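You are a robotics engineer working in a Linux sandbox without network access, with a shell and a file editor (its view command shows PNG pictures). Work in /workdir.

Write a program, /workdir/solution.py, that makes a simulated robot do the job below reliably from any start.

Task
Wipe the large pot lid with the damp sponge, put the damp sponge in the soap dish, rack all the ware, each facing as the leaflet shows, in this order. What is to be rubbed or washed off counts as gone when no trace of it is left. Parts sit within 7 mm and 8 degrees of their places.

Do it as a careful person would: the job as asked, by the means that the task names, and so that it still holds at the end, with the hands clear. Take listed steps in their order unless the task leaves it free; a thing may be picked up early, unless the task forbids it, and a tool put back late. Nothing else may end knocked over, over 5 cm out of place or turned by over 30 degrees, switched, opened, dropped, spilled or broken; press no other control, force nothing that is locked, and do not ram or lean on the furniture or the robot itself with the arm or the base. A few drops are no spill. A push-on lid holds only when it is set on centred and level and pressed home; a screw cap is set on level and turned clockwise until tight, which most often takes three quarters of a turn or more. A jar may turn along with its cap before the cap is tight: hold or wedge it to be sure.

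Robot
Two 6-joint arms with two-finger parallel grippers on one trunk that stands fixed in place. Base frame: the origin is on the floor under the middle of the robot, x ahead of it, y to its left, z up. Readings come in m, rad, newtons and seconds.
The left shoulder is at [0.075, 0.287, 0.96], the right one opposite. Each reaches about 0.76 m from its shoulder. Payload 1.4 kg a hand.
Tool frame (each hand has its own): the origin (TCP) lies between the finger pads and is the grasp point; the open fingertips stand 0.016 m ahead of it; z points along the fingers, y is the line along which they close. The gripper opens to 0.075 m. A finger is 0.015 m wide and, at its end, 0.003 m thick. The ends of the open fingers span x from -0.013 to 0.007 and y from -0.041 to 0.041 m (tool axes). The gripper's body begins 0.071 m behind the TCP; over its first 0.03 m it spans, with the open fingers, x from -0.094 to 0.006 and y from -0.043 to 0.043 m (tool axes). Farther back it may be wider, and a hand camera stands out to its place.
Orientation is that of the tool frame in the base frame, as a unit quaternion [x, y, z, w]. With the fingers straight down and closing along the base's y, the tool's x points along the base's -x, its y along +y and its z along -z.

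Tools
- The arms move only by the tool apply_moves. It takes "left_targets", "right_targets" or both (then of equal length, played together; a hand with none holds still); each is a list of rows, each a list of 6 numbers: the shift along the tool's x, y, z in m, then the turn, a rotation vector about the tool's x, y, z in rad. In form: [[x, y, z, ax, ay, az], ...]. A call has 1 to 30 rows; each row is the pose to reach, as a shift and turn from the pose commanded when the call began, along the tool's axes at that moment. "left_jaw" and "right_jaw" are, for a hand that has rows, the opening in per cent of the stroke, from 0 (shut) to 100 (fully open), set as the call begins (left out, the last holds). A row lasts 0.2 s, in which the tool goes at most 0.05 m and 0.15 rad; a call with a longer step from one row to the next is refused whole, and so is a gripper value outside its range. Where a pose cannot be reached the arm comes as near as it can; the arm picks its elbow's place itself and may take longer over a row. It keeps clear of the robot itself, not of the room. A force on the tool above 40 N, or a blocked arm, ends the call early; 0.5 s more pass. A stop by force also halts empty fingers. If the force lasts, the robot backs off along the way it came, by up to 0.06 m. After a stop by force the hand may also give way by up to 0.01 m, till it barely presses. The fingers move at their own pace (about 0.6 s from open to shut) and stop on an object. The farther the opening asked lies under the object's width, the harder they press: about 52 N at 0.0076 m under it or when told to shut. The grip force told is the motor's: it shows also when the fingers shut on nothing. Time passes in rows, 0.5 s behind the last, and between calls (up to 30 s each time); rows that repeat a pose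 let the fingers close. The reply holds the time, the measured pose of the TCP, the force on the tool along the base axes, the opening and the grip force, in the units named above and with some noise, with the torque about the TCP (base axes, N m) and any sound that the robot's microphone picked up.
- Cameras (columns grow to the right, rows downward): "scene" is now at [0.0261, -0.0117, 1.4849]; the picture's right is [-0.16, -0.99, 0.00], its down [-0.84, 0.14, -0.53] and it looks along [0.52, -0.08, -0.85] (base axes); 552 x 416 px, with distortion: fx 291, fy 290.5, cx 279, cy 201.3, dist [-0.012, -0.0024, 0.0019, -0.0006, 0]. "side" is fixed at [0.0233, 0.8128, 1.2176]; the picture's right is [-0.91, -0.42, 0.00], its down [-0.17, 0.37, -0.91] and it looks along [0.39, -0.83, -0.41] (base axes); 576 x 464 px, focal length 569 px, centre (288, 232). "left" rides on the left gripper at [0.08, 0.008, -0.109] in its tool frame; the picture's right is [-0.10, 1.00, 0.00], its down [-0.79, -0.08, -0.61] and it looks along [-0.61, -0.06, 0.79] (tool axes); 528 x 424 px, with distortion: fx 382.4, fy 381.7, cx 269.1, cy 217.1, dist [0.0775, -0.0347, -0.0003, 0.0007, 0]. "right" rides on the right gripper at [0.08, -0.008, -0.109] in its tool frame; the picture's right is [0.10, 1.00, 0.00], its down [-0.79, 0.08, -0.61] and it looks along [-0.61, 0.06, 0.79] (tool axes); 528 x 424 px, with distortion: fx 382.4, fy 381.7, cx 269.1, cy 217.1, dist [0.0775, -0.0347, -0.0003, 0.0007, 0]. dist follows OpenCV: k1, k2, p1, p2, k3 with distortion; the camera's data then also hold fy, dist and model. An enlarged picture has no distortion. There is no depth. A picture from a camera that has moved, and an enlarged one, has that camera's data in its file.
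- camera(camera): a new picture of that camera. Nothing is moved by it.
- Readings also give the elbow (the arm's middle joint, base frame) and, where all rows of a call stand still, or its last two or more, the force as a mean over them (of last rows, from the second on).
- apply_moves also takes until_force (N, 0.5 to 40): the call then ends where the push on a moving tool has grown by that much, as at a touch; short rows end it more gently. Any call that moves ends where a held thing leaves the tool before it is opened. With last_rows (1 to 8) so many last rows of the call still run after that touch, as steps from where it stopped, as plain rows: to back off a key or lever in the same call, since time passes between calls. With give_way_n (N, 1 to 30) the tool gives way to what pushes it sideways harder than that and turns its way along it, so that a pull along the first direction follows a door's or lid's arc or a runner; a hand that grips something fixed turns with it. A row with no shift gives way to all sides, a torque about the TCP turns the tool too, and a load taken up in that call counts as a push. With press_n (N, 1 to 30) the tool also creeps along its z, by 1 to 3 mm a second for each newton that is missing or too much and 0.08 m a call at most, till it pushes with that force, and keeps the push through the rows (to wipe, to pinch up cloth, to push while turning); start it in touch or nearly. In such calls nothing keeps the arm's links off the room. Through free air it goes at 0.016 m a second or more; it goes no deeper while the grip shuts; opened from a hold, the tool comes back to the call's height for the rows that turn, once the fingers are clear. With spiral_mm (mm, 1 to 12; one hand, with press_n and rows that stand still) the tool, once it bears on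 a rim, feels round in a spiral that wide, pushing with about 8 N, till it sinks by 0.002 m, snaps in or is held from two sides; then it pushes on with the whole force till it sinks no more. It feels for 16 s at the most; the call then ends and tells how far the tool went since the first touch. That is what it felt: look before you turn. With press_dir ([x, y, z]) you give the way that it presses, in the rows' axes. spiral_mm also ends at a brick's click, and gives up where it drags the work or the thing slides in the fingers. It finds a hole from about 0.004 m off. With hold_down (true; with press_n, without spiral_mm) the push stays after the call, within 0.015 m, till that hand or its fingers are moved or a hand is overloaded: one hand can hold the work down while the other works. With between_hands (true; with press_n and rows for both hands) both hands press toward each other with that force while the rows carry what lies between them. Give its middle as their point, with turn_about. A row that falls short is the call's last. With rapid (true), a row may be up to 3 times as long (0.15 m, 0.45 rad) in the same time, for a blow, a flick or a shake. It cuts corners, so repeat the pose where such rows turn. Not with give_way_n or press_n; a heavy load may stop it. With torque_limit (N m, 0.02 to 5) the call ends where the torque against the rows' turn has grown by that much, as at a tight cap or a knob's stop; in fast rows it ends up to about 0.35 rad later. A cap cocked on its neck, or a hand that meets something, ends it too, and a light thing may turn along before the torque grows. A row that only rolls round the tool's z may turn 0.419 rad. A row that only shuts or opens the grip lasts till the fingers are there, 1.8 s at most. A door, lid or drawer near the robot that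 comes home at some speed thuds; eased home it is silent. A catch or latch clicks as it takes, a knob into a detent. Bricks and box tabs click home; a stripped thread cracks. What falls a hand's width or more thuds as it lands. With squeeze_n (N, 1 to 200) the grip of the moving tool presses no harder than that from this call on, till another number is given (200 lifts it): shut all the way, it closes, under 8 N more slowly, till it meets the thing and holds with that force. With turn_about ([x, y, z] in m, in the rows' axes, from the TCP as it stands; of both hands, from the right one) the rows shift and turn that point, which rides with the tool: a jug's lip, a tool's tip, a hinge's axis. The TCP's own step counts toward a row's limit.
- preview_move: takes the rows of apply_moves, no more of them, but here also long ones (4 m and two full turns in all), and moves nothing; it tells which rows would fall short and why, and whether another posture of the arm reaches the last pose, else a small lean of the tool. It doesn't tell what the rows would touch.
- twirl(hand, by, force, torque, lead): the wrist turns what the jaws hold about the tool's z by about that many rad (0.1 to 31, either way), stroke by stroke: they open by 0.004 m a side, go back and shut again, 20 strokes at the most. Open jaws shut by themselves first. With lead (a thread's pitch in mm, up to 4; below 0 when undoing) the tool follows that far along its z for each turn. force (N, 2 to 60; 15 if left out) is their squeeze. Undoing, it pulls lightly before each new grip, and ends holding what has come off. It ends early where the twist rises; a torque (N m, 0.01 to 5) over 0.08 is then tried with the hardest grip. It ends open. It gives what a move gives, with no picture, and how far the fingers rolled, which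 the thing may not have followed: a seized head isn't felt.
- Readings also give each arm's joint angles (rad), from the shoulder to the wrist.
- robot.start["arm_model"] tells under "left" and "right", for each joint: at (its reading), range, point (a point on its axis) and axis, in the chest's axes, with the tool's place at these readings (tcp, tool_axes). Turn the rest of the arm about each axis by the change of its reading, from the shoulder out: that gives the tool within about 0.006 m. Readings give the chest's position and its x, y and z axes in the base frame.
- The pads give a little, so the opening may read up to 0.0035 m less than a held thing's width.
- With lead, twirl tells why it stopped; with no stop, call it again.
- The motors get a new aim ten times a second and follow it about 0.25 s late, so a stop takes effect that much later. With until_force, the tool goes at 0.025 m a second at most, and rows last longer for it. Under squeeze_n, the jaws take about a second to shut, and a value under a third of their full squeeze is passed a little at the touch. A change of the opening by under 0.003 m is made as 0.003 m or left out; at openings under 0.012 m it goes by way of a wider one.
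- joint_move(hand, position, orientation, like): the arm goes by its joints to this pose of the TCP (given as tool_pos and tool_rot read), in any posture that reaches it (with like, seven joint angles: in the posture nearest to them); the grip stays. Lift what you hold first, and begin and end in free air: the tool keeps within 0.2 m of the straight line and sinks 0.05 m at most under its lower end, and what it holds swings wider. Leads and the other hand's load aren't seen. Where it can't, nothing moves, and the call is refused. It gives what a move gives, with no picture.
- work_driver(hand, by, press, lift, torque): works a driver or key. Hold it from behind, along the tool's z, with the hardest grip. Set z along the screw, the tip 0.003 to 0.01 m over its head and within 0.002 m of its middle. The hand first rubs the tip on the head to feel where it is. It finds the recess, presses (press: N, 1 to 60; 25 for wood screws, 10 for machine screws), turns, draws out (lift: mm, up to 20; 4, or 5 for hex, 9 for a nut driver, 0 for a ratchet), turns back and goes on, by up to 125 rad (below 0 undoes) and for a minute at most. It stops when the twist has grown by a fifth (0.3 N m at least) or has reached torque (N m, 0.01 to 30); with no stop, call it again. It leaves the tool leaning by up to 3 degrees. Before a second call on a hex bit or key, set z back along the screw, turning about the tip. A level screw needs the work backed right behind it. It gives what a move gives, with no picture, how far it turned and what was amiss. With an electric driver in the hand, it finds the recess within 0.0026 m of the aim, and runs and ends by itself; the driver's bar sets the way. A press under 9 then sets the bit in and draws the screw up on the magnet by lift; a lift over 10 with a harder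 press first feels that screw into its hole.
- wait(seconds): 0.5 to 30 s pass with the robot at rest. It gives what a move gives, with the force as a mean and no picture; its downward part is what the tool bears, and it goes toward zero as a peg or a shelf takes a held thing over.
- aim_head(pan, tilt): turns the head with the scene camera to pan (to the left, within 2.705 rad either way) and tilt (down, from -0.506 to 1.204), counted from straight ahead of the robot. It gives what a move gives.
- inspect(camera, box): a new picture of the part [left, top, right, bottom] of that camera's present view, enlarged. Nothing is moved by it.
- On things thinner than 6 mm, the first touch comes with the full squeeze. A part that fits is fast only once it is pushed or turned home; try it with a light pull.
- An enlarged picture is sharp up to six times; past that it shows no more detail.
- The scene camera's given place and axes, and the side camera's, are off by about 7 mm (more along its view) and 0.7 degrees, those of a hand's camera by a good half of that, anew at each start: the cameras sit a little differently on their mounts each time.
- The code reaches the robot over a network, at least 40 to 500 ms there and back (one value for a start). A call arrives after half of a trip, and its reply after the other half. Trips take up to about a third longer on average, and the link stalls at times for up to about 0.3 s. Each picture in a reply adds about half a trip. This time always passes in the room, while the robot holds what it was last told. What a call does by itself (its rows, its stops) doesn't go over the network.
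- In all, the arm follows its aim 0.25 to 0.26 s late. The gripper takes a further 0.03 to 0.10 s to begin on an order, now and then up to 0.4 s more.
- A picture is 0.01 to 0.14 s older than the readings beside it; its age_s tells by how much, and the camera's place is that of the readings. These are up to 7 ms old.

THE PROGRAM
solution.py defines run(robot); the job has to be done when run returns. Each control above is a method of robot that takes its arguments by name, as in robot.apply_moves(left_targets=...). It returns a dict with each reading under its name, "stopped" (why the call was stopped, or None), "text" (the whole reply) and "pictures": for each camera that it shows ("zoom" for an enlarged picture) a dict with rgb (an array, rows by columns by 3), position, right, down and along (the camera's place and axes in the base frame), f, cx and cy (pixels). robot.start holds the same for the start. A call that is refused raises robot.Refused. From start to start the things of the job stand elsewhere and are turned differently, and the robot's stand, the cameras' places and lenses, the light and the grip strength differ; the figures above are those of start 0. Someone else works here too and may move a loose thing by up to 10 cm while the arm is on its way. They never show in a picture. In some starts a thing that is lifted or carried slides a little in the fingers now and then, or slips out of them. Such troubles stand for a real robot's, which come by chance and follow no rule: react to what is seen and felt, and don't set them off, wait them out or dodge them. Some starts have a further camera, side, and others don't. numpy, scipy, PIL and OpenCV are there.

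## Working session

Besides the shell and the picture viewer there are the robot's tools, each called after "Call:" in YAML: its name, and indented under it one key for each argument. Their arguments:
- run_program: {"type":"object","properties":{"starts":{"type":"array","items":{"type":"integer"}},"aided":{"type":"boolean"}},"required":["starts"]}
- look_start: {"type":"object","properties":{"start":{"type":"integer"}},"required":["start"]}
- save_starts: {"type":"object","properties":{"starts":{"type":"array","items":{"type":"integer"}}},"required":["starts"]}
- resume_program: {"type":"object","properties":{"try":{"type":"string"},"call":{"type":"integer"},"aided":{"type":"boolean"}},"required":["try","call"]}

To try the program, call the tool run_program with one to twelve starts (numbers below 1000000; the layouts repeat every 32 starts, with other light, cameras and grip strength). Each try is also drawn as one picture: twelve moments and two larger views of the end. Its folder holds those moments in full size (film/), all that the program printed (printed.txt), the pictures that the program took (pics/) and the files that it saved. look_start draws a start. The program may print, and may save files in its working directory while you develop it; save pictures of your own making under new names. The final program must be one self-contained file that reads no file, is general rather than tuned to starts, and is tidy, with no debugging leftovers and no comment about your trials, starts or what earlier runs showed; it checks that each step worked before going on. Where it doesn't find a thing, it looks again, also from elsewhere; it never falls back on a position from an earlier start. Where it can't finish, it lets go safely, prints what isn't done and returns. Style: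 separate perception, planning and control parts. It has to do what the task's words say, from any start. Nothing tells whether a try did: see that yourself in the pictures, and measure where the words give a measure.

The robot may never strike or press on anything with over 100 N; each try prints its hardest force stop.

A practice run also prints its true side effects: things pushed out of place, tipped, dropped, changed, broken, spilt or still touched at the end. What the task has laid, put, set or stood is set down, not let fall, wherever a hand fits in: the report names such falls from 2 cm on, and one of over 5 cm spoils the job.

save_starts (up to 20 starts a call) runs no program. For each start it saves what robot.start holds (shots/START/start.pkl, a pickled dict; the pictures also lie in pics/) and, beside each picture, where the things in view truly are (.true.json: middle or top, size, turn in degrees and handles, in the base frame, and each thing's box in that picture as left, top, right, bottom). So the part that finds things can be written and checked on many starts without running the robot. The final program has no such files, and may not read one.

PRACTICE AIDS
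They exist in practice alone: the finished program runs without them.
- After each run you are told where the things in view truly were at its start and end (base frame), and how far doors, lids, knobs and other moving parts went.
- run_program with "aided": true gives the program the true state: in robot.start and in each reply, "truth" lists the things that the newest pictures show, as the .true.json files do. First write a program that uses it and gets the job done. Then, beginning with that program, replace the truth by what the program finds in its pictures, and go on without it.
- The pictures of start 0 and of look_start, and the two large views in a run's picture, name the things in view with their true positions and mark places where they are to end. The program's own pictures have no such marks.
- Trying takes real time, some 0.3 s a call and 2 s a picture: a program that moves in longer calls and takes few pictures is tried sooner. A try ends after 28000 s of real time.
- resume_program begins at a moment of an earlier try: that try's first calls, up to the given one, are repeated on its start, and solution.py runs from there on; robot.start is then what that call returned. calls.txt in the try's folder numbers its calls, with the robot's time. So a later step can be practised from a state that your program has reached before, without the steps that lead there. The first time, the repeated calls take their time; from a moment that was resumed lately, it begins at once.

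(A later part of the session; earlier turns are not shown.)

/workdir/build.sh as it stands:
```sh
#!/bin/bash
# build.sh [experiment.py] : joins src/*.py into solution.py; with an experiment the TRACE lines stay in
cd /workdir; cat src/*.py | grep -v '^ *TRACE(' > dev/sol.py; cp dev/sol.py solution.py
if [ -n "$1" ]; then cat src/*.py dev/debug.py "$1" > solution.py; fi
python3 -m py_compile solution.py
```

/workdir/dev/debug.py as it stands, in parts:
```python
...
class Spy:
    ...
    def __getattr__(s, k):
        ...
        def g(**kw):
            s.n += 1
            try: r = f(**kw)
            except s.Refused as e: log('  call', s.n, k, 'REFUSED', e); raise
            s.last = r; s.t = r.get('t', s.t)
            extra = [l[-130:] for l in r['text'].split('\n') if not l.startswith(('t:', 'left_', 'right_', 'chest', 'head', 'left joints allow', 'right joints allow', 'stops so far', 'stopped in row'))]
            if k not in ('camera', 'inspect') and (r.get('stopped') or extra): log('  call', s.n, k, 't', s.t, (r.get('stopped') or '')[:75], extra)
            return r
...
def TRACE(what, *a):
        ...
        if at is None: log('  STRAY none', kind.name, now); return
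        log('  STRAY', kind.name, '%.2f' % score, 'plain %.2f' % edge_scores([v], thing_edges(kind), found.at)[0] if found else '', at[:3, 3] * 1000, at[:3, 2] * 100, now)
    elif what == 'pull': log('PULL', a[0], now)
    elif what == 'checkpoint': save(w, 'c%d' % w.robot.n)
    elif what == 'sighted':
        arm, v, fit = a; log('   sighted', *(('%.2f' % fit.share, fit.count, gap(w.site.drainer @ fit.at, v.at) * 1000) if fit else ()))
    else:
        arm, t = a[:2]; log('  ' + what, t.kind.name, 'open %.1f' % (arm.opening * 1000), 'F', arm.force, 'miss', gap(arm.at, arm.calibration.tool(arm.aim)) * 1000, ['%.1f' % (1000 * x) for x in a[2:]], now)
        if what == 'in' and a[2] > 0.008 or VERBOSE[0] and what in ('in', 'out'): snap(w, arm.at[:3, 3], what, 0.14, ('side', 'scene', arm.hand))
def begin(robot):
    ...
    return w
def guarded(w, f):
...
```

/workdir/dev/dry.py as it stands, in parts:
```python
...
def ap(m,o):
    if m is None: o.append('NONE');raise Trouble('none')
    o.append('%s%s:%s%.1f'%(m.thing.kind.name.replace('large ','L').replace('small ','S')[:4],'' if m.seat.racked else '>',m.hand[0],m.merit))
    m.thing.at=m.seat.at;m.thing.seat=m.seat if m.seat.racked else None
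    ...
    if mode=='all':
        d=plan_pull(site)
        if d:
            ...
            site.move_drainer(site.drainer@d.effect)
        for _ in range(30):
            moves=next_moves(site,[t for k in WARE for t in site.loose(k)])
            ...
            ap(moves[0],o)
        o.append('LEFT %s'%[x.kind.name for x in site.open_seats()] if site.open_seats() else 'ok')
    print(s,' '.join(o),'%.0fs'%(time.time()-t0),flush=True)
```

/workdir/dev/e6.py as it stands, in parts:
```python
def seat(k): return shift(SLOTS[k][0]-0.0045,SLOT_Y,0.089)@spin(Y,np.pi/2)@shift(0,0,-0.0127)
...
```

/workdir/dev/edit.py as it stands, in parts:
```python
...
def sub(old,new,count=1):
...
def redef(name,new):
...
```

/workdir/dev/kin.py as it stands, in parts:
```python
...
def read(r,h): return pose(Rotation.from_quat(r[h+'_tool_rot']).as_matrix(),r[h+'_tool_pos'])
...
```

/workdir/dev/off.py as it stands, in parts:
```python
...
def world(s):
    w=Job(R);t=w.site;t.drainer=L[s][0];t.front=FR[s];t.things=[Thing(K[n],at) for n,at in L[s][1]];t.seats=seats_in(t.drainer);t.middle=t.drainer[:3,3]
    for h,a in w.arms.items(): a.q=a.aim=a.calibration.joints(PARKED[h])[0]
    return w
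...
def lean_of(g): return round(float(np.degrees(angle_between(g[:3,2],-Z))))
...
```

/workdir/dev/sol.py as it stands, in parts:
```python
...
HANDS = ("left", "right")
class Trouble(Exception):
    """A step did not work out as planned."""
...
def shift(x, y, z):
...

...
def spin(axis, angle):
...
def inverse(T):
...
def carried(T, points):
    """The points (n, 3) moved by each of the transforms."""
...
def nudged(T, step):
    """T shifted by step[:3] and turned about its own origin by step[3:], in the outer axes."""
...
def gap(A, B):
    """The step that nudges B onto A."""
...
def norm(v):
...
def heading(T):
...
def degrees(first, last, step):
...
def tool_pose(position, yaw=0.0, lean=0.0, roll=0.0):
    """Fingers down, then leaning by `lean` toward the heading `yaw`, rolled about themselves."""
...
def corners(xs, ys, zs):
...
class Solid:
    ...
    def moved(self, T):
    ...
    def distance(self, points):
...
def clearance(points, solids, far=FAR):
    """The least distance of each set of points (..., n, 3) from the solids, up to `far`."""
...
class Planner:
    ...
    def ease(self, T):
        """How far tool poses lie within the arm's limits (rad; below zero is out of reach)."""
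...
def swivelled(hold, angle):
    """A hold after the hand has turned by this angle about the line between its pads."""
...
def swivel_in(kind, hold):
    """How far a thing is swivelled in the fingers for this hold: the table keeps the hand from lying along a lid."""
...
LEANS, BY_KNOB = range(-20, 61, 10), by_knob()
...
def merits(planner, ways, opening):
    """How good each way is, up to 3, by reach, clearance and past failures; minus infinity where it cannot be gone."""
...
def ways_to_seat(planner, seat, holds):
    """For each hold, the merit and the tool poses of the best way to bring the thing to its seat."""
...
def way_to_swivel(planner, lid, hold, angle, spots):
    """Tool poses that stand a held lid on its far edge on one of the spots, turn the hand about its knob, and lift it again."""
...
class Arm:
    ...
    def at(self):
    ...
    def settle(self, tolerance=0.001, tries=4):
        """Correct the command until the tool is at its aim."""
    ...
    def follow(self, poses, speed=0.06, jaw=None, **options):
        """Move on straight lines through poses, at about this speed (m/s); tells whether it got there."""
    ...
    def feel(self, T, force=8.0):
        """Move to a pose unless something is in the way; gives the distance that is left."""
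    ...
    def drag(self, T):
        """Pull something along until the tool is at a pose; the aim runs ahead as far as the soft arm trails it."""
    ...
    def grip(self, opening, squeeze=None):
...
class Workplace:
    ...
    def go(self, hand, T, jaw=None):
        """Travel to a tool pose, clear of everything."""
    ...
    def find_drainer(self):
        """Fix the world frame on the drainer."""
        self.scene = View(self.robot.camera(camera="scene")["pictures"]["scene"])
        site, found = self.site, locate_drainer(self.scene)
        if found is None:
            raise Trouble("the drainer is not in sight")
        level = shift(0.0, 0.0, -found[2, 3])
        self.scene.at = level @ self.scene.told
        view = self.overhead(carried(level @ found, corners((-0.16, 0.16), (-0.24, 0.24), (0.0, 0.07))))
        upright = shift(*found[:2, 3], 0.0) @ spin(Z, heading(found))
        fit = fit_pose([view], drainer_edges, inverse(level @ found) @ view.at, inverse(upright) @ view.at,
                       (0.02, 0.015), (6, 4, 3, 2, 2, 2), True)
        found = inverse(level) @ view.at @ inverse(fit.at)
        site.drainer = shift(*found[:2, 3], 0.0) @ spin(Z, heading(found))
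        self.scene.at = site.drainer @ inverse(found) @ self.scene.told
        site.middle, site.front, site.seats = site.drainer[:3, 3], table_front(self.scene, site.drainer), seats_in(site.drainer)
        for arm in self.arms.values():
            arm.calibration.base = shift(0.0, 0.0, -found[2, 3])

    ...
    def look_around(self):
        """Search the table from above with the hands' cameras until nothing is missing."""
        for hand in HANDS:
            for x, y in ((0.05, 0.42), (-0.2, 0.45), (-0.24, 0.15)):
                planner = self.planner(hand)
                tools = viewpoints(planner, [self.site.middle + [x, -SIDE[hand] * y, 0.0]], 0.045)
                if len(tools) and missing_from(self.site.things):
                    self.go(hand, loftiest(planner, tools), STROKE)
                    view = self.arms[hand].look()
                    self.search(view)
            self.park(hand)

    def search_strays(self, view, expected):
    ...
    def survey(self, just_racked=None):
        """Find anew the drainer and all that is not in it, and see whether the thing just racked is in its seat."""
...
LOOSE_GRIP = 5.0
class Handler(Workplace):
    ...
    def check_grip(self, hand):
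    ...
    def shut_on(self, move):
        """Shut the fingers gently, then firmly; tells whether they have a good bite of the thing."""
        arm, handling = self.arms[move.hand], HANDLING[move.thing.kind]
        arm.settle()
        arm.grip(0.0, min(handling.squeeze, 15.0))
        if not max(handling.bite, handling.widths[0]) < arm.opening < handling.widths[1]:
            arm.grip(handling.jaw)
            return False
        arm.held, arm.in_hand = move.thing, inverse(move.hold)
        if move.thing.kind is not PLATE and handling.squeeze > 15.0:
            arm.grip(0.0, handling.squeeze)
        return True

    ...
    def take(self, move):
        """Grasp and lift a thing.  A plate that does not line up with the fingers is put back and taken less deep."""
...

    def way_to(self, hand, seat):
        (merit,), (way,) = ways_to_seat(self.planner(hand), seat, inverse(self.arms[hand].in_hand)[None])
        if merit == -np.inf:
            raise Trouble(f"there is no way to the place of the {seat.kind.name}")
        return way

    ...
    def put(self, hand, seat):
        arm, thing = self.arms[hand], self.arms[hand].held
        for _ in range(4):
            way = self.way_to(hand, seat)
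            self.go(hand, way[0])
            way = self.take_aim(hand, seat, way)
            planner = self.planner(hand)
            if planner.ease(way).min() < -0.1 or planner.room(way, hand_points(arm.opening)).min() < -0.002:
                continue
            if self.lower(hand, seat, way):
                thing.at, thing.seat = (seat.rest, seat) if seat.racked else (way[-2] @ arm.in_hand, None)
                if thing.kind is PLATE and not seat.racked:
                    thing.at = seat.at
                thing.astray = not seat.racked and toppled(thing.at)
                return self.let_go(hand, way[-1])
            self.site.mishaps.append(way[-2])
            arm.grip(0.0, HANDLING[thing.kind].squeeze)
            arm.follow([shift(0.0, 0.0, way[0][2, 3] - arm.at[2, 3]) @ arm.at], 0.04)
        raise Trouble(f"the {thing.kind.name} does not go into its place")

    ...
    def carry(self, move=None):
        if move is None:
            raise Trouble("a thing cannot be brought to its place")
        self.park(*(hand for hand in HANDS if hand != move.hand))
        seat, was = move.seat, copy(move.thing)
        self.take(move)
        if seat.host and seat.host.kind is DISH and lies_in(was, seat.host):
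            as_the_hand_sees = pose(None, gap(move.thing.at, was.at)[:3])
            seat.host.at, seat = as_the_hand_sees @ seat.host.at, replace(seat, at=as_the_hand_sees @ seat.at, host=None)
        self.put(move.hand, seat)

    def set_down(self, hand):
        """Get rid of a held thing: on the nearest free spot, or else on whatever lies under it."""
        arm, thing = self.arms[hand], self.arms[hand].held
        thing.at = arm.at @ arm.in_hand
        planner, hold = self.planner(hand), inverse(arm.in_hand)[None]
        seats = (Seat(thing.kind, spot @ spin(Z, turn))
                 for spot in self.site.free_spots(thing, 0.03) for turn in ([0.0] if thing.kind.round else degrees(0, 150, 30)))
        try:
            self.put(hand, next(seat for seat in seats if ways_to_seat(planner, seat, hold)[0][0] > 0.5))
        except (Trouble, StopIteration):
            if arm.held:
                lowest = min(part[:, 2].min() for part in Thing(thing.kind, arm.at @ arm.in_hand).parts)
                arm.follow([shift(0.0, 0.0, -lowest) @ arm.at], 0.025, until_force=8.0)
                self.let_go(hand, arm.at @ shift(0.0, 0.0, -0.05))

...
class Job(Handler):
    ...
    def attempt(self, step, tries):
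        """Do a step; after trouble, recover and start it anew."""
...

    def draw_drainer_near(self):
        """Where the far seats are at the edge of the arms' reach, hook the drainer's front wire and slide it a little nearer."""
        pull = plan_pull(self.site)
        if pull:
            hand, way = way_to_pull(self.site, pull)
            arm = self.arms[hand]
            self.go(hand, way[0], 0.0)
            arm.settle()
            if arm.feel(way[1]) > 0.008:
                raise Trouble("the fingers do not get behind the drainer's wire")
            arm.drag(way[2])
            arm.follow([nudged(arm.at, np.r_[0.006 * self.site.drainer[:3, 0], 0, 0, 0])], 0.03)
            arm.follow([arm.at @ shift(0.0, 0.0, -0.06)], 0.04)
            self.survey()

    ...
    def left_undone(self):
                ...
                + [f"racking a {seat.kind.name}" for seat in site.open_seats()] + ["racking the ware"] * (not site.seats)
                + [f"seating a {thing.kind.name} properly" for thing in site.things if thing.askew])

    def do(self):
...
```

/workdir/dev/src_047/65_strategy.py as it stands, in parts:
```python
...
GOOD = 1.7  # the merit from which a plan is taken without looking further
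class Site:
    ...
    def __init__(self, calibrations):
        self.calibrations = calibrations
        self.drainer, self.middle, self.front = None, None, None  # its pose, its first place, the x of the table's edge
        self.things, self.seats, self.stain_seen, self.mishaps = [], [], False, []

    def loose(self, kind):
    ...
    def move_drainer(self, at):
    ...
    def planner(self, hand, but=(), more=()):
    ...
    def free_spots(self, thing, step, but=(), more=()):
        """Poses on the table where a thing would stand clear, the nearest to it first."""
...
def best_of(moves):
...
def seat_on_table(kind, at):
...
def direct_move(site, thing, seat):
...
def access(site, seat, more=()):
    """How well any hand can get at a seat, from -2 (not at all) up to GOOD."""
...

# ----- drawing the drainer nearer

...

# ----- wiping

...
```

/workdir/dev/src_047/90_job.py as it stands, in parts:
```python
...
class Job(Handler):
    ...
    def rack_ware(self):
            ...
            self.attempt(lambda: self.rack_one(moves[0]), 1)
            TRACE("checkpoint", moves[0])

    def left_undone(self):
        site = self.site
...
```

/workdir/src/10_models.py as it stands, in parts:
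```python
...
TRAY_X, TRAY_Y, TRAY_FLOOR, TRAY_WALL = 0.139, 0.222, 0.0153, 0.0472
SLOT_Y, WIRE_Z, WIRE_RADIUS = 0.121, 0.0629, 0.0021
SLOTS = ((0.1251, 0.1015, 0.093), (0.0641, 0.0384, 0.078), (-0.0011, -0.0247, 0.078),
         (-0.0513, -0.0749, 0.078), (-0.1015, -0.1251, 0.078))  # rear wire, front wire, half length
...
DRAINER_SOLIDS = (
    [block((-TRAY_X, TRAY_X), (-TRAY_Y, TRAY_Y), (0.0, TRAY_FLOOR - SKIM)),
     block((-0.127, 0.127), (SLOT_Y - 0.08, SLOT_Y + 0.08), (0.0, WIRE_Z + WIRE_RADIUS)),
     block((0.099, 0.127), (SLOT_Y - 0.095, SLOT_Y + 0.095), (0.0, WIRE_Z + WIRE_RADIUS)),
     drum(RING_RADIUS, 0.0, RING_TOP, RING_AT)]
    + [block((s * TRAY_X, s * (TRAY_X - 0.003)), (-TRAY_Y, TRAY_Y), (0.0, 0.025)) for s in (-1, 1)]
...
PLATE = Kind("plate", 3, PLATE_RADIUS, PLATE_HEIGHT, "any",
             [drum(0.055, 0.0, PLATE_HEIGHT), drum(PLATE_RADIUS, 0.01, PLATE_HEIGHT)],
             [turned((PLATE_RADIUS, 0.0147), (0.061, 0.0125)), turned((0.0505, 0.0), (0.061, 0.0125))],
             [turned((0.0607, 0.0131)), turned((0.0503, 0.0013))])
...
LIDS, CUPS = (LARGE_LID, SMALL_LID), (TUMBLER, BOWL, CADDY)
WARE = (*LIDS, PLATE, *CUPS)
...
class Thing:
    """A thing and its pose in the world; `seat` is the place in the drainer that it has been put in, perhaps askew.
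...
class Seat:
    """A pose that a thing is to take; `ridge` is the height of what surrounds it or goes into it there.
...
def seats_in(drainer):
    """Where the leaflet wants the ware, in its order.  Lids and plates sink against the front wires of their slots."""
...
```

```bash
cd /workdir/dev && export OMP_NUM_THREADS=1 && python3 - <<'EOF'
from edit import *
p='/workdir/src/65_strategy.py';s=open(p).read()
a=s.index('# ----- drawing the drainer nearer');b=s.index('# ----- wiping')
s=s[:a]+'''# ----- drawing the drainer nearer, and pushing it back

GYRATION, LONGEST_SHOVE = 0.16, 0.045  # how widely the drainer's weight is spread on the table; how far it is slid in one go


@dataclass
class Shove:
    """The fingers pull or push the drainer at `y` till its middle has slid by `slide` along its x; it turns as it goes."""
    y: float
    slide: float

    @property
    def effect(self):
        turn = spin(Z, -self.slide * self.y / GYRATION ** 2 / 2)
        return turn @ shift(self.slide, 0.0, 0.0) @ turn


def in_the_way(site, shove):
    floor = corners(np.linspace(-TRAY_X, TRAY_X, 20), np.linspace(-TRAY_Y, TRAY_Y, 32), (0.006,))
    return [thing for thing in site.things if not thing.seat and clearance(carried(site.drainer @ shove.effect, floor), thing.solids) < 0.008]


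def plan_pull(site):
    """The pull, if any, that brings all seats well within reach.  It costs merit if it has to be undone, or if ware is in its way."""
    slides, best, chosen = np.arange(0.108 - norm(gap(site.drainer, site.home)[:3]), 0.005, -0.007)[::-1], -np.inf, None
    for pull in [None] + [Shove(y, site.near_end * slide) for slide in slides for y in (0.065, 0.093, SLOT_Y)]:
        trial, cost = copy(site), 0.0
        if pull:
            trial.drainer = site.drainer @ pull.effect
            cost = 0.2 + 6 * abs(pull.slide) + sum(1.0 if thing.kind in WARE else np.inf for thing in in_the_way(site, pull))
        trial.things, merit = [], -cost - 3 * trial.drainer_is_displaced()
        filled = [Thing(seat.kind, seat.rest, seat) for seat in seats_in(trial.drainer)]
        for k, thing in enumerate(filled):
            if merit > best:
                merit += access(trial, thing.seat, filled[:min(k, len(SLOTS))]) - GOOD
        if merit > best:
            best, chosen = merit, pull
    return chosen


def move_clear_of(site, pull, thing):
    """A move that takes a thing well out of the way of a pull."""
    spots = site.free_spots(thing, 0.05)
    spots = spots[DRAINER_SOLIDS[0].moved(site.drainer @ pull.effect).distance(spots[:, :3, 3]) > 0.1]
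    return best_of(direct_move(site, thing, seat_on_table(thing.kind, spot)) for spot in spots[:24])


def plan_push(site):
    """The push that takes the drainer toward its first pose; it stops short of that, and so of what stands behind."""
    back = inverse(site.drainer) @ site.home
    return Shove(np.clip(-GYRATION ** 2 * heading(back) / back[0, 3], -0.14, 0.14), back[0, 3] + 0.015 * site.near_end)


def way_to_shove(site, shove):
    """The hand for the first stretch of a shove, and its poses: clear of the drainer, ready, and at the end.

    To pull, the fingers stand behind the nearest wire; to push, they lean toward the tray's wall.
    """
    sense, stretch = np.sign(shove.slide), replace(shove, slide=np.clip(shove.slide, -LONGEST_SHOVE, LONGEST_SHOVE))
    x, z, leans = (SLOTS[0][0], WIRE_Z, degrees(0, 30, 6)) if sense == site.near_end else (TRAY_X + 0.012, 0.026, degrees(24, 54, 6)[::-1])
    point, leans, rolls = shift(site.near_end * x, shove.y, z), np.repeat(leans, 2), np.tile([np.pi / 2, -np.pi / 2], len(leans))
    ready = point @ tool_pose((-0.01 * sense, 0.0, 0.0), np.arccos(-site.near_end), leans, rolls)
    travel = gap(stretch.effect @ point, point)[0] + 0.008 * sense
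    ways = site.drainer @ shift([0.0, 0.0, travel, travel], 0.0, 0.0) @ ready[:, None] @ shift(0.0, 0.0, [-0.06, 0.002, 0.002, -0.06])
    scores = np.array([merits(site.planner(hand), ways[:, [0, 3]], 0.0) + 3 * np.minimum(site.planner(hand).ease(ways).min(-1), 0.2)
                       for hand in HANDS]) - 2 * np.abs(leans - leans[0])
    side, best = np.unravel_index(scores.argmax(), scores.shape)
    if scores.max() < 0.5:
        raise Trouble("no hand gets at the drainer to slide it")
    return HANDS[side], ways[best, :3]


'''+s[b:]
open(p,'w').write(s)
sub('''        self.drainer, self.middle, self.front = None, None, None  # its pose, its first place, the x of the table's edge
        self.things, self.seats, self.stain_seen, self.mishaps = [], [], False, []
''','''        self.drainer, self.home, self.front = None, None, None  # its pose, its first pose, the x of the table's edge
        self.things, self.seats, self.stain_seen, self.mishaps = [], [], False, []

    @property
    def middle(self):
        return self.home[:3, 3]

    @property
    def near_end(self):
        """The sign of the drainer's x at the end that faces the robot."""
        return -np.sign(self.home[0, 0])

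    def drainer_is_displaced(self):
        return self.drainer is not None and norm(gap(self.drainer, self.home)[:3]) > 0.043
''')
sub('site.middle, site.front, site.seats = site.drainer[:3, 3], table_front','site.home, site.front, site.seats = site.drainer, table_front')
redef('draw_drainer_near','''
    def shove_drainer(self, shove):
        TRACE("pull", shove)
        hand, (clear, ready, end) = way_to_shove(self.site, shove)
        arm = self.arms[hand]
        self.go(hand, clear, 0.0)
        arm.settle()
        if arm.feel(ready) > 0.008:
            raise Trouble("the fingers do not get at the drainer")
        arm.drag(end)
        TRACE("drawn", arm)
        arm.follow([nudged(arm.at, 0.006 * gap(ready, end) / norm(gap(ready, end)))], 0.03)
        arm.follow([arm.at @ shift(0.0, 0.0, -0.06)], 0.04)

    def draw_drainer_near(self):
        """Where seats are at the edge of the arms' reach, make room for the drainer and slide it nearer."""
        for _ in range(8):
            pull = plan_pull(self.site)
            if pull is None:
                return
            if ware := in_the_way(self.site, pull):
                self.carry(move_clear_of(self.site, pull, ware[0]))
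            else:
                self.shove_drainer(pull)
            self.survey()
            TRACE("checkpoint", pull)

    def push_drainer_back(self):
        for _ in range(6):
            if self.site.drainer_is_displaced():
                self.shove_drainer(plan_push(self.site))
                self.survey()
                TRACE("checkpoint", None)
''')
sub('''        for _ in range(4):
            self.attempt(self.draw_drainer_near, 1)
''','''        self.attempt(self.draw_drainer_near, 4)
''')
sub('''            TRACE("checkpoint", moves[0])
''','''            TRACE("checkpoint", moves[0])
        self.attempt(self.push_drainer_back, 4)
''')
sub('''                + [f"seating a {thing.kind.name} properly" for thing in site.things if thing.askew])''',
'''                + [f"seating a {thing.kind.name} properly" for thing in site.things if thing.askew]
                + ["pushing the drainer back"] * bool(site.drainer_is_displaced()))''')
# ---- swivel
sub('''        arm.held, arm.in_hand = move.thing, inverse(move.hold)
''','''        arm.held, arm.in_hand = move.thing, inverse(move.hold if move.thing.kind is PLATE else move.grasp)
''')
sub('''    def way_to(self, hand, seat):''','''    def swivel(self, hand, angle):
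        """Stand the held lid on its edge and, holding it loosely, turn the hand about its knob."""
        arm, lid = self.arms[hand], self.arms[hand].held
        way = way_to_swivel(self.planner(hand), lid.kind, inverse(arm.in_hand), angle, self.site.free_spots(lid, 0.03))
        self.go(hand, way[0])
        arm.settle()
        self.check_grip(hand)
        if arm.feel(way[1]) > 0.012:
            raise Trouble(f"the {lid.kind.name} does not come down on the table")
        arm.grip(0.0, LOOSE_GRIP)
        TRACE("in", arm, lid, 0.0)
        standing = arm.at
        arm.follow([way[2], way[3], way[3]], 0.04)
        arm.grip(0.0, BY_KNOB.squeeze)
        TRACE("in", arm, lid, 0.0)
        arm.in_hand = inverse(swivelled(inverse(arm.in_hand), gap(standing, arm.at)[3:] @ standing[:3, 1]))
        arm.follow(way[4:])
        self.check_grip(hand)

    def way_to(self, hand, seat):''')
sub('''        self.take(move)
        if seat.host and''','''        self.take(move)
        if angle := swivel_in(was.kind, move.hold):
            self.swivel(move.hand, angle)
        if seat.host and''')
sub('''        planner, hold = self.planner(hand), inverse(arm.in_hand)[None]
        seats = (Seat(thing.kind, spot @ spin(Z, turn))
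                 for spot in self.site.free_spots(thing, 0.03) for turn in ([0.0] if thing.kind.round else degrees(0, 150, 30)))
        try:
            self.put(hand, next(seat for seat in seats if ways_to_seat(planner, seat, hold)[0][0] > 0.5))
''','''        planner = self.planner(hand)
        seats = (Seat(thing.kind, spot @ spin(Z, turn))
                 for spot in self.site.free_spots(thing, 0.03) for turn in ([0.0] if thing.kind.round else degrees(0, 150, 30)))
        try:
            if angle := swivel_in(thing.kind, inverse(arm.in_hand)):
                self.swivel(hand, -angle)
            self.put(hand, next(seat for seat in seats if ways_to_seat(planner, seat, inverse(arm.in_hand)[None])[0][0] > 0.5))
''')
EOF
sed -i 's/t.middle=t.drainer\[:3,3\]/t.home=t.drainer/' off.py
python3 - <<'EOF'
s=open('/workdir/dev/dry.py').read()
a=s.index("        d=plan_pull(site)");b=s.index("        for _ in range(30):")
s=s[:a]+'''        def shove(d):
            h,wy=way_to_shove(site,d);o.append('SHOVE%.0f,%.0f%s/%d'%(d.slide*1000,d.y*1000,h[0],lean_of(wy[0])))
            site.move_drainer(site.drainer@replace(d,slide=np.clip(d.slide,-.045,.045)).effect);o.append('[%d,%d,%d]'%(*(1000*site.drainer[:2,3]),np.degrees(heading(site.drainer))))
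        while d:=plan_pull(site):
            if ware:=in_the_way(site,d):
                m=move_clear_of(site,d,ware[0]);ap(m,o);o.append('%d,%d'%tuple(100*m.seat.at[:2,3]))
            else: shove(d)
        o.append('(%.0fs)'%(time.time()-t0))
'''+s[b:]
s=s.replace("        o.append('LEFT","        while site.drainer_is_displaced(): shove(plan_push(site))\n        o.append('LEFT")
s=s.replace("m.hand[0],m.merit))","m.hand[0],m.merit)+('/%d'%lean_of(m.hold) if m.thing.kind in LIDS else ''))")
open('/workdir/dev/dry.py','w').write(s)
EOF
cd .. && ./build.sh && python3 dev/lint.py; cd dev; timeout 560 python3 dry.py all 18
```

```text
long 1635 142Traceback (most recent call last):
  File "/workdir/dev/dry.py", line 40, in <module>
    while site.drainer_is_displaced(): shove(plan_push(site))
                                       ~~~~~^^^^^^^^^^^^^^^^^
  File "/workdir/dev/dry.py", line 29, in shove
    h,wy=way_to_shove(site,d);o.append('SHOVE%.0f,%.0f%s/%d'%(d.slide*1000,d.y*1000,h[0],lean_of(wy[0])))
         ~~~~~~~~~~~~^^^^^^^^
  File "/workdir/dev/sol.py", line 1684, in way_to_shove
    raise Trouble("no hand gets at the drainer to slide it")
sol.Trouble: no hand gets at the drainer to slide it
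```

```bash
cd /workdir/dev && export OMP_NUM_THREADS=1 && sed -i 's/^        while site.drainer_is_displaced(): shove(plan_push(site))/        try:\n            while site.drainer_is_displaced(): shove(plan_push(site))\n        except Trouble as e: o.append(str(e)+str(plan_push(site)))/' dry.py; timeout 560 python3 dry.py all 18
```

```text
18 W2.3@37,32/-105/30 Llid>:l3.0/35 grip2.8 rest spon>:l1.7 (1s) tumb>:r2.9 32,-43 tumb>:l2.9 32,16 SHOVE87,121r/6 [614,-16,174] SHOVE49,93r/6 [570,-7,165] (28s) plat:r1.8 Llid:r1.2/94 cutl:r2.7 bowl>:r1.1 bowl:l2.3 bowl>:r0.8 bowl:l1.3 tumb:l2.7 bowl>:r1.8 bowl:l1.0 tumb:r2.6 tumb>:r2.9 tumb:l2.3 Slid>:l2.2/35 Slid:r0.2/94 plat:r2.2 plat>:l2.1 plat:r2.2 no hand gets at the drainer to slide itShove(y=np.float64(0.10915699382703159), slide=np.float64(-0.073221557431854)) ok 83s
```

```bash
cd /workdir/dev && export OMP_NUM_THREADS=1 && python3 - <<'EOF'
from edit import *
redef('way_to_shove','''
def way_to_shove(site, shove):
    """The hand for the first stretch of a shove, and its poses: clear of the drainer, ready, and at the end.

    To pull, the fingers stand behind the nearest wire; to push, they lean toward the tray's wall.
    """
    sense, stretch = np.sign(shove.slide), replace(shove, slide=np.clip(shove.slide, -LONGEST_SHOVE, LONGEST_SHOVE))
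    pushing = sense != site.near_end
    x, z, leans = (TRAY_X + 0.012, 0.026, degrees(24, 54, 6)[::-1]) if pushing else (SLOTS[0][0], WIRE_Z, degrees(0, 30, 6))
    point, leans, rolls = shift(site.near_end * x, shove.y, z), np.repeat(leans, 2), np.tile([np.pi / 2, -np.pi / 2], len(leans))
    ready = point @ tool_pose((-0.01 * sense, 0.0, 0.0), np.arccos(-site.near_end), leans, rolls)
    travel = gap(stretch.effect @ point, point)[0] + 0.008 * sense
    ways = site.drainer @ shift([0.0, 0.0, travel], 0.0, 0.0) @ ready[:, None] @ shift(0.0, 0.0, [-0.06, 0.002, 0.002])
    scores = np.array([merits(planner, ways[:, :1 + pushing], 0.0) + 3 * np.minimum(planner.ease(ways).min(-1), 0.2)
                       for planner in map(site.planner, HANDS)]) - 2 * np.abs(leans - leans[0])
    side, best = np.unravel_index(scores.argmax(), scores.shape)
    if scores.max() < 0.5:
        raise Trouble("no hand gets at the drainer to slide it")
    return HANDS[side], ways[best]
''')
sub('''    floor = corners(np.linspace(-TRAY_X, TRAY_X, 20), np.linspace(-TRAY_Y, TRAY_Y, 32), (0.006,))
    return [thing for thing in site.things if not thing.seat and clearance(carried(site.drainer @ shove.effect, floor), thing.solids) < 0.008]''',
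'''    floor = carried(site.drainer @ shove.effect, corners(np.linspace(-TRAY_X, TRAY_X, 20), np.linspace(-TRAY_Y, TRAY_Y, 32), (0.006,)))
    return [thing for thing in site.things if not thing.seat and clearance(floor, thing.solids) < 0.008]''')
EOF
grep -n "def way_to_shove" -A28 ../src/65_strategy.py | tail -12; cd .. && ./build.sh && python3 dev/lint.py; cd dev; (timeout 560 python3 dry.py all 18 6 > a.txt &  timeout 560 python3 dry.py all 21 16 12 > b.txt; wait); cat a.txt b.txt
```

```text
267-    return HANDS[side], ways[best]
268-
269-
270-# ----- wiping
271-
272-WIPE_ARC, WIPE_SWING, WIPE_SLOPE = np.radians(20), np.radians(23), np.radians(14)
273-
274-
275-@dataclass
276-class WipePlan:
277-    """Where the lid is to lie, with x toward the wiping hand; how that holds the sponge, and the other the knob."""
278-    merit: float
18 W2.3@37,32/-105/30 Llid>:l3.0/35 grip2.8 rest spon>:l1.7 (1s) tumb>:r2.9 32,-43 tumb>:l2.9 32,16 SHOVE87,121r/6 [614,-16,174] SHOVE49,93r/6 [570,-7,165] (30s) plat:r1.8 Llid:r1.2/94 cutl:r2.7 bowl>:r1.1 bowl:l2.3 bowl>:r0.8 bowl:l1.3 tumb:l2.7 bowl>:r1.8 bowl:l1.0 tumb:r2.6 tumb>:r2.9 tumb:l2.3 Slid>:l2.2/35 Slid:r0.2/94 plat:r2.2 plat>:l2.1 plat:r2.2 SHOVE-73,109l/54 [614,-15,176] SHOVE-30,105l/54 [644,-15,-176] ok 87s
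6 W2.0@39,28/-105/30 spon>:l2.3 Llid>:l3.0/35 spon>:l2.2 grip1.9 rest spon>:l1.7 (2s) SHOVE-10,65l/12 [651,46,9] (5s) Llid:l3.0/39 Slid:l2.2/39 plat:l2.2 plat>:r2.1 plat:l2.2 plat:r1.7 tumb:r2.5 bowl:r2.5 bowl:r2.4 cutl:r0.9 tumb:r2.4 tumb:r2.5 bowl:r1.9 ok 13s
21 W2.1@40,19/-105/30 spon>:l2.3 Llid>:l3.0/35 spon>:l2.2 grip1.9 rest spon>:r1.6 (2s) SHOVE-38,65l/18 [659,19,3] (5s) Llid:l2.7/39 Slid>:l2.1/45 Slid:l2.3/39 plat:l2.0 plat:r2.1 plat>:r2.1 plat:l2.2 tumb:r2.5 tumb:r2.6 bowl:r2.6 cutl:r1.4 tumb:r2.2 bowl:r2.3 bowl:r2.0 ok 12s
16 W2.6@41,26/-105/30 Llid>:l3.0/35 spon>:l2.2 grip1.9 rest spon>:l1.4 (1s) SHOVE-38,93r/30 [653,-115,7] (6s) Llid:l2.3/39 tumb:r2.6 tumb:r2.6 tumb:r2.5 bowl:r2.7 bowl:r2.3 bowl:r2.0 cutl:r2.1 Slid>:l2.2/35 Slid:r2.0/39 plat:l2.2 plat:r2.1 plat:r2.2 ok 29s
12 W2.6@39,29/-105/30 Llid>:l3.0/35 spon>:l2.0 grip1.9 rest spon>:l1.7 (1s) SHOVE-38,65l/24 [648,-7,5] (5s) Llid:l2.8/39 tumb:r2.6 tumb:r2.6 tumb:r2.6 bowl:r2.7 Slid>:l2.0/52 Slid:l2.3/39 plat:l2.1 plat:r2.1 plat:r2.1 cutl:r1.4 bowl:r2.3 bowl:r2.0 ok 24s
```

```bash
cd /workdir/dev && export OMP_NUM_THREADS=1 && python3 - <<'EOF'
from edit import *
sub("for y in (0.065, 0.093, SLOT_Y)]:","for y in (0.065, 0.11)]:")
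EOF
cd .. && ./build.sh && cd dev; (timeout 560 python3 dry.py all 18 > a.txt &  timeout 560 python3 dry.py all 21 16 12 > b.txt; wait); cat a.txt b.txt | cut -c1-520; cat full.py
```

```text
18 W2.3@37,32/-105/30 Llid>:l3.0/35 grip2.8 rest spon>:l1.7 (1s) tumb>:r2.9 32,-43 tumb>:l2.9 32,16 SHOVE94,110r/6 [614,-16,175] SHOVE49,110r/6 [570,-8,164] (24s) plat:r1.9 Llid:r1.2/94 cutl:r2.7 bowl>:r1.1 bowl:l2.3 bowl>:r0.8 bowl:l1.3 tumb:l2.7 bowl>:r1.8 bowl:l1.0 tumb:r2.6 tumb>:r2.9 tumb:l2.3 Slid>:l2.2/35 Slid:r0.2/94 plat:r2.2 plat>:l2.1 plat:r2.2 SHOVE-73,113l/54 [614,-16,175] SHOVE-30,108l/54 [644,-16,-177] ok 83s
21 W2.1@40,19/-105/30 spon>:l2.3 Llid>:l3.0/35 spon>:l2.2 grip1.9 rest spon>:r1.6 (2s) SHOVE-38,65l/18 [659,19,3] (4s) Llid:l2.7/39 Slid>:l2.1/45 Slid:l2.3/39 plat:l2.0 plat:r2.1 plat>:r2.1 plat:l2.2 tumb:r2.5 tumb:r2.6 bowl:r2.6 cutl:r1.4 tumb:r2.2 bowl:r2.3 bowl:r2.0 ok 13s
16 W2.6@41,26/-105/30 Llid>:l3.0/35 spon>:l2.2 grip1.9 rest spon>:l1.4 (1s) SHOVE-38,110r/30 [653,-115,8] (5s) Llid:l2.5/39 tumb:r2.6 tumb:r2.6 tumb:r2.5 Slid>:l2.1/45 Slid:r2.1/39 plat:l2.2 bowl:r2.7 bowl:r2.3 plat:r1.8 plat:r2.2 bowl:r2.0 cutl:r2.0 ok 35s
12 W2.6@39,29/-105/30 Llid>:l3.0/35 spon>:l2.0 grip1.9 rest spon>:l1.7 (1s) SHOVE-38,65l/24 [648,-7,5] (4s) Llid:l2.8/39 tumb:r2.6 tumb:r2.6 tumb:r2.6 bowl:r2.7 Slid>:l2.0/52 Slid:l2.3/39 plat:l2.1 plat:r2.1 plat:r2.1 cutl:r1.4 bowl:r2.3 bowl:r2.0 ok 24s
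def run(robot):
    w = begin(robot); guarded(w, w.do)
```

```bash
cd /workdir && sed -i "s/if what == 'in' and a\[2\] > 0.008 or VERBOSE\[0\] and what in ('in', 'out')/if what == 'in' and a[2] > 0.008 or VERBOSE[0] and t.kind in LIDS and what in ('in', 'out')/" dev/debug.py && cat > dev/rack18.py <<'EOF'
def run(robot):
    VERBOSE[0] = True; w = begin(robot); w.wiped = True; guarded(w, w.do)
EOF
./build.sh dev/rack18.py
```

```text
(no output)
```

Call:
run_program:
  starts: [18,82]

```text
start 18: the program ran to its end; ended at 1754 s after 1173 calls; force stops 0; side effects: none; picture: runs/049_start18/film.png
truly, at the start (base frame, m): 
truly, at the end (base frame, m): 
Trouble: there is no room to swivel the large lid.
Trouble: there is no room to swivel the large lid.
Trouble: there is no room to swivel the large lid.
Trouble: there is no room to swivel the large lid.
Trouble: there is no room to swivel the large lid.
Trouble: there is no room to swivel the large lid.
undone: ['racking a large lid', 'racking a small lid', 'racking a plate', 'racking a bowl', 'racking a bowl', 'seating a plate properly', 'pushing the drainer back']

start 82: the program ran to its end; ended at 1817 s after 876 calls; force stops 0; side effects: none; picture: runs/049_start82/film.png
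truly, at the start (base frame, m): 
truly, at the end (base frame, m): 
Trouble: the left arm was stopped on its way.
Trouble: a thing cannot be brought to its place.
Trouble: a thing cannot be brought to its place.
Trouble: a thing cannot be brought to its place.
Trouble: the tumbler is not where it was.
Trouble: the tumbler is not where it was.
Trouble: the tumbler is not where it was.
Trouble: the tumbler is not where it was.
Trouble: the tumbler is not where it was.
Trouble: the left arm was stopped on its way.
Trouble: the bowl is not where it was.
Trouble: the bowl is not where it was.
Trouble: the bowl is not where it was.
Trouble: the bowl is not where it was.
Trouble: the bowl is not where it was.
Trouble: the bowl is not where it was.
Trouble: there is no way to the place of the large lid.
Trouble: the large lid is not where it was.
undone: ['racking a large lid', 'racking a small lid', 'racking a plate', 'racking a plate', 'racking a plate', 'racking a tumbler', 'racking a bowl', 'racking a bowl']
```

```bash
cd /workdir; grep -v '^   fit\|^   sighted\|^  in \|^  out\|^  shut\|^  lifted\|^  hover\|^   at' runs/049_start18/log.txt | sed 's/np.float64//g; s/stopped in row/row/; s/the force on the tool changed.*//' | cut -c1-170 | head -90
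```

```text
survey seated 14  d001 drainer [-0.1  0. ] -173.4 t 7 c17 w18 p4
MOVE left sponge [384.  169.2   0. ] to [363.4  33.1   3.5] merit 1.89 lean 0 t 122 c51 w99 p12
survey seated 14  d004 drainer [-0.1  0. ] -173.4 t 167 c88 w195 p16
MOVE left tumbler [ 390.  -103.8   -0. ] to [329.7 164.3   0. ] merit 2.94 lean 20 t 167 c88 w201 p22
survey seated 14  d008 drainer [-0.1  0. ] -173.4 t 221 c123 w256 p25
SAVED c123 call 123 t 220.7 wall 256
MOVE right tumbler [ 406.8 -190.    -0. ] to [ 329.7 -435.7    0. ] merit 2.94 lean 10 t 221 c123 w262 p31
survey seated 14  d012 drainer [-0.1  0. ] -173.4 t 272 c160 w322 p34
SAVED c160 call 160 t 272.2 wall 323
PULL Shove(y=0.11, slide=(0.08690839633992596)) t 272 c160 w328 p39
  drawn [9.1 2.5 2.9] [  52.5   10.5   16.5   45.7 -191.3  -50.7]
survey seated 14  d014 drainer [-27.7  -8.7] -179.1 t 320 c192 w385 p46
SAVED c192 call 192 t 319.7 wall 385
PULL Shove(y=0.11, slide=(0.06495525153000445)) t 320 c192 w389 p50
  drawn [10.7  0.3  5. ] [  48.8   13.3   15.3   35.9 -202.3   17.7]
survey seated 14  d016 drainer [-61.4 -13.2] 175.2 t 374 c226 w445 p58
SAVED c226 call 226 t 373.5 wall 445
PULL Shove(y=0.11, slide=(0.038185141718821904)) t 374 c226 w448 p60
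  drawn [11.7 -0.1  6.7] [  48.9   10.7   11.3   28.1 -200.9   20. ]
survey seated 14  d018 drainer [-93.  -12.2] 169.7 t 425 c260 w522 p68
SAVED c260 call 260 t 424.9 wall 522
PULL Shove(y=0.11, slide=(0.0072494225041505244)) t 425 c260 w523 p68
  drawn [ 9.3 -1.2  3.3] [  31.4    1.7    5.1   -8.5 -135.    10.8]
survey seated 14  d020 drainer [-102.3  -10.1] 167.9 t 471 c293 w588 p76
SAVED c293 call 293 t 471.4 wall 588
MOVE left tumbler [329.2 164.4  -0. ] to [594.1 145.6  15.3] merit 2.83 lean 30 t 471 c293 w598 p85
survey seated 14  d025 drainer [-102.4  -10.1] 167.9 t 536 c330 w681 p89
SAVED c330 call 330 t 536.4 wall 681
MOVE right cutlery cup [ 310. -542.   -0.] to [487.7  89.4  15.3] merit 2.83 lean 30 t 536 c330 w689 p96
survey seated 14  d030 drainer [-102.4  -10.1] 167.9 t 603 c372 w787 p100
SAVED c372 call 372 t 602.7 wall 787
MOVE right bowl [ 500.  -417.9   -0. ] to [332.2 144.3   0. ] merit 2.86 lean 20 t 603 c372 w793 p106
survey seated 14  d034 drainer [-102.4  -10.1] 167.9 t 658 c406 w861 p109
SAVED c406 call 406 t 657.8 wall 861
MOVE left bowl [330.8 143.7  -0. ] to [668.3  50.8  15.3] merit 2.37 lean 50 t 658 c406 w867 p114
survey seated 14  d039 drainer [-102.4  -10.1] 167.9 t 713 c439 w933 p117
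SAVED c439 call 439 t 713.2 wall 933
MOVE left large lid [418.2 353.2   0. ] to [371.5 264.3   0. ] merit 3.00 lean 35 t 713 c439 w939 p123
survey seated 14  d045 drainer [-102.4  -10.1] 167.9 t 774 c481 w1009 p127
SAVED c481 call 481 t 774.4 wall 1009
MOVE right large lid [372.7 264.1   0. ] to [ 414.1 -118.9  104. ] merit 1.60 lean 52 t 774 c481 w1014 p131
TROUBLE there is no room to swivel the large lid t 811 c494 w1040 p132 <lambda>>rack_one>carry>swivel>way_to_swivel
survey seated 14  d052 drainer [-102.4  -10.1] 167.9 t 839 c529 w1081 p135
SAVED c529 call 529 t 839.4 wall 1081
MOVE right large lid [374.4 246.9   0. ] to [ 414.1 -118.9  104. ] merit 1.60 lean 52 t 839 c529 w1086 p139
TROUBLE there is no room to swivel the large lid t 877 c544 w1111 p140 <lambda>>rack_one>carry>swivel>way_to_swivel
survey seated 14  d059 drainer [-102.4  -10.1] 167.9 t 904 c578 w1152 p143
SAVED c578 call 578 t 904.3 wall 1152
MOVE right large lid [372.8 247.7   0. ] to [ 414.1 -118.9  104. ] merit 1.60 lean 52 t 904 c578 w1157 p148
TROUBLE there is no room to swivel the large lid t 941 c592 w1184 p148 <lambda>>rack_one>carry>swivel>way_to_swivel
survey seated 14  d066 drainer [-102.4  -10.1] 167.9 t 969 c627 w1230 p151
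SAVED c627 call 627 t 968.6 wall 1231
MOVE right large lid [375.5 246.    0. ] to [ 414.1 -118.9  104. ] merit 1.60 lean 52 t 969 c627 w1236 p156
TROUBLE there is no room to swivel the large lid t 1010 c645 w1265 p157 <lambda>>rack_one>carry>swivel>way_to_swivel
survey seated 14  d073 drainer [-102.4  -10.1] 167.9 t 1038 c681 w1305 p160
SAVED c681 call 681 t 1038.5 wall 1305
MOVE right large lid [374.2 245.7   0. ] to [ 414.1 -118.9  104. ] merit 1.60 lean 52 t 1038 c681 w1310 p165
TROUBLE there is no room to swivel the large lid t 1080 c699 w1339 p165 <lambda>>rack_one>carry>swivel>way_to_swivel
survey seated 14  d080 drainer [-102.4  -10.1] 167.9 t 1108 c734 w1380 p168
SAVED c734 call 734 t 1107.6 wall 1380
MOVE right large lid [373.8 245.9   0. ] to [ 414.1 -118.9  104. ] merit 1.60 lean 52 t 1108 c734 w1385 p173
TROUBLE there is no room to swivel the large lid t 1145 c748 w1412 p173 <lambda>>rack_one>carry>swivel>way_to_swivel
survey seated 14  d087 drainer [-102.4  -10.1] 167.9 t 1174 c784 w1454 p177
SAVED c784 call 784 t 1173.6 wall 1454
MOVE right plate [ 483.7 -553.6    0. ] to [ 550.9 -148.2   88.7] merit 2.24 lean 63 t 1174 c784 w1458 p180
survey seated 14  d092 drainer [-102.3  -10.2] 167.9 t 1230 c822 w1524 p184
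SAVED c822 call 822 t 1229.5 wall 1524
MOVE right plate [ 641.5 -359.2    0. ] to [ 600.  -158.7   88.7] merit 2.24 lean 63 t 1230 c822 w1524 p184
  STRAY plate 0.28  [ 685.9 -165.3   33.8] [ 57.5 -11.5  81. ] t 1356 c920 w1670 p189
survey NOT SEATED 13 MISSING d105 drainer [-102.3  -10.2] 167.9 t 1356 c920 w1670 p189
survey seated 13 MISSING d106 drainer [-102.3  -10.2] 167.9 t 1368 c922 w1676 p190
survey seated 13 MISSING d107 drainer [-102.3  -10.2] 167.9 t 1372 c924 w1679 p190
survey seated 13 MISSING d108 drainer [-102.3  -10.2] 167.9 t 1376 c926 w1682 p190
survey seated 13 MISSING d109 drainer [-102.3  -10.2] 167.9 t 1386 c929 w1690 p191
survey seated 13 MISSING d110 drainer [-102.3  -10.2] 167.9 t 1390 c931 w1693 p191
survey seated 13 MISSING d111 drainer [-102.3  -10.2] 167.9 t 1394 c933 w1696 p192
SAVED c934 call 934 t 1399.5 wall 1700
MOVE right tumbler [ 328.1 -434.2   -0. ] to [561.8  -5.4  15.3] merit 2.72 lean 40 t 1400 c934 w1702 p194
survey seated 14  d116 drainer [-102.4  -10.2] 167.9 t 1451 c972 w1760 p197
SAVED c972 call 972 t 1450.8 wall 1760
MOVE left tumbler [ 389.5 -289.7   -0. ] to [577.9  70.   15.3] merit 2.23 lean 50 t 1451 c972 w1760 p198
survey seated 14  d121 drainer [-102.4  -10.2] 167.9 t 1510 c1013 w1819 p201
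SAVED c1013 call 1013 t 1509.8 wall 1819
PULL Shove(y=(0.08498077530418842), slide=(-0.08299250708812868)) t 1510 c1013 w1820 p202
  call 1021 apply_moves t 1536.0 row 10 (left hand): 
  drawn [-1.4 -1.2  2.7] [ -2.2   4.1 -13.   64.3  68.3 -12.4]
survey seated 14  d123 drainer [-95.7 -12.3] 169.0 t 1550 c1041 w1868 p204
SAVED c1041 call 1041 t 1550.4 wall 1868
PULL Shove(y=(0.08579391167214699), slide=(-0.07662424224820975)) t 1550 c1041 w1868 p204
  call 1046 apply_moves t 1573.0 row 8 (left hand): 
```

```bash
cd /workdir && grep -v '^   sighted\|^  in \|^  out\|^  shut\|^  lifted\|^  hover' runs/049_start82/log.txt | sed 's/np.float64//g; s/stopped in row/row/; s/the force on the tool changed.*//' | cut -c1-200 | sed -n '15,75p'
```

```text
   at plate [ 647.2 -345.7    0. ] 0
MOVE left sponge [381.6 178.7   0. ] to [363.2  42.5   3.5] merit 1.89 lean 0 t 121 c49 w96 p12
   fit ying sponge 0.91 [-0.7 -1.5 -1.1 17.9  0.7  1.6] d002
   fit ying sponge 0.88 [ 0.5  1.9  0.4 21.4 -1.5  6.7] d003
   fit ying soap dish 0.91 [-0.3 -0.2 -0.5  1.   1.7  2. ] d004
survey seated 14  d005 drainer [ 0.1 -0.1] -172.6 t 160 c78 w185 p16
   at sponge [362.4  45.3   3.5] -89
MOVE left tumbler [391.4 -94.3  -0. ] to [330.3 178.1   0. ] merit 2.94 lean 20 t 160 c78 w191 p22
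   fit ying tumbler 0.86 [-0.3 -1.9 -3.   1.9  4.7 -0. ] d006
   fit ying tumbler 0.80 [ 1.4 -2.3 -0.   6.1 -5.4  0. ] d007
  call 96 apply_moves t 195.5 row 8 (left hand): the held thing left the tool; the commanded p ['heard: thud']
TROUBLE the left arm was stopped on its way t 196 c96 w219 p22 draw_drainer_near>carry>put>go>travel
   fit ated tumbler 0.19 [  0.6  -1.8   0.5   4.  -31.5   2.7] d009
   fit ated tumbler 0.20 [ -0.3  -2.6  -0.4   6.6 -15.5   1.2] d010
   fit ated tumbler 0.30 [  2.9   0.7   3.3 -24.6  13.9  -2.2] d011
  STRAY tumbler 0.77  [344.   91.5  61.1] [ -2.3 -99.7  -6.8] t 207 c112 w237 p27
survey seated 14  d012 drainer [ 0.1 -0.1] -172.6 t 207 c112 w237 p27
   at sponge [352.6  49.5   3.5] -92
   at tumbler [344.   91.5  61.1] 87
MOVE right tumbler [ 409.5 -181.7   -0. ] to [ 330.3 -421.9    0. ] merit 2.94 lean 10 t 207 c112 w243 p33
   fit ying tumbler 0.78 [ 0.9 -0.5 -5.  -3.2  4.2 -0. ] d013
   fit ying tumbler 0.68 [ 3.3  0.3 -0.2 -5.3  9.4  0. ] d014
   fit held tumbler 0.58 [5.2 0.3 1.1 2.5 3.6 0.2] d015
   fit ated tumbler 0.20 [ -0.7  -2.9  -0.6 -11.6 -14.4  -1.1] d016
   fit ated tumbler 0.24 [ -0.1  -2.9  -0.2   0.4 -18.7  -0.4] d017
   fit ated tumbler 0.30 [ 2.4  2.   3.4 -8.8 21.1  1.3] d018
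  STRAY tumbler 0.77  [343.9  91.4  61.1] [ -2.1 -99.8  -6.6] t 257 c148 w307 p40
survey seated 14  d019 drainer [ 0.1 -0. ] -172.6 t 257 c148 w307 p40
   at tumbler [ 335.6 -421.    -0. ] -4
SAVED c148 call 148 t 256.9 wall 307
PULL Shove(y=0.11, slide=(0.0938863525184083)) t 257 c148 w313 p45
  drawn [9.7 1.8 3. ] [  51.7   11.7   15.    51.9 -184.2  -49.4]
   fit ated tumbler 0.22 [ 0.6 -4.  -0.7 19.1 -7.5  2.7] d021
   fit ated tumbler 0.23 [ 2.1  5.1  2.6 28.6 13.5 -1.4] d022
   fit ated tumbler 0.28 [ 2.8 -1.1  3.4 -6.1 24.3  1.6] d023
  STRAY tumbler 0.79  [398.6 -61.9  29. ] [ 96.2 -27.1  -3. ] t 304 c178 w387 p68
survey seated 14  d024 drainer [-27.3  -8.7] -178.2 t 304 c178 w387 p68
   at tumbler [398.6 -61.9  29. ] 166
SAVED c178 call 178 t 303.8 wall 387
TROUBLE a thing cannot be brought to its place t 304 c178 w392 p72 draw_drainer_near>carry
   fit ated tumbler 0.18 [-0.1 -3.   0.5 55.9 -7.5 -0.1] d026
   fit ated tumbler 0.17 [  1.   -0.9   1.1 -10.2 -28.1   2.1] d027
   fit ated tumbler 0.31 [ 2.9  0.3  3.2 10.4 28.8  0.3] d028
  STRAY tumbler 0.79  [398.6 -61.9  29. ] [ 96.2 -27.1  -3. ] t 335 c191 w433 p93
survey seated 14  d029 drainer [-27.3  -8.7] -178.2 t 335 c191 w433 p93
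TROUBLE a thing cannot be brought to its place t 335 c191 w439 p98 draw_drainer_near>carry
   fit ated tumbler 0.22 [-0.  -3.6 -0.3 45.5 -6.5 -0.1] d031
   fit ated tumbler 0.20 [ 1.6  3.7  1.9 10.9 23.  -2.2] d032
   fit ated tumbler 0.27 [ 2.6 -0.4  3.2  2.1 29.1  0.3] d033
  STRAY tumbler 0.78  [398.6 -61.9  29. ] [ 96.2 -27.1  -3. ] t 363 c204 w482 p117
survey seated 14  d034 drainer [-27.3  -8.7] -178.2 t 363 c204 w482 p117
TROUBLE a thing cannot be brought to its place t 363 c204 w487 p122 draw_drainer_near>carry
   fit ated tumbler 0.21 [  0.1  -3.2   0.3  52.  -11.5   0.4] d036
   fit ated tumbler 0.21 [ 1.9  3.7  2.3 10.3 17.9 -0.8] d037
   fit ated tumbler 0.28 [ 2.8 -0.4  3.2  5.  25.9 -1. ] d038
  STRAY tumbler 0.78  [398.6 -61.9  29. ] [ 96.2 -27.1  -3. ] t 391 c217 w536 p143
survey seated 14  d039 drainer [-27.3  -8.7] -178.2 t 391 c217 w536 p143
MOVE right tumbler [398.6 -61.9  29. ] to [ 445.1 -102.    29.2] merit 2.38 lean 105 t 391 c217 w539 p146
   fit ying tumbler 0.76 [ 1.8 -1.6 -4.3 -4.5 -3.1  4.4] d040
   fit ying tumbler 0.73 [ 0.3  0.8  0.7 -5.1  2.4 -2.8] d041
   fit held tumbler 0.75 [-3.   0.2 -0.4 10.  27.4  6.4] d042
```

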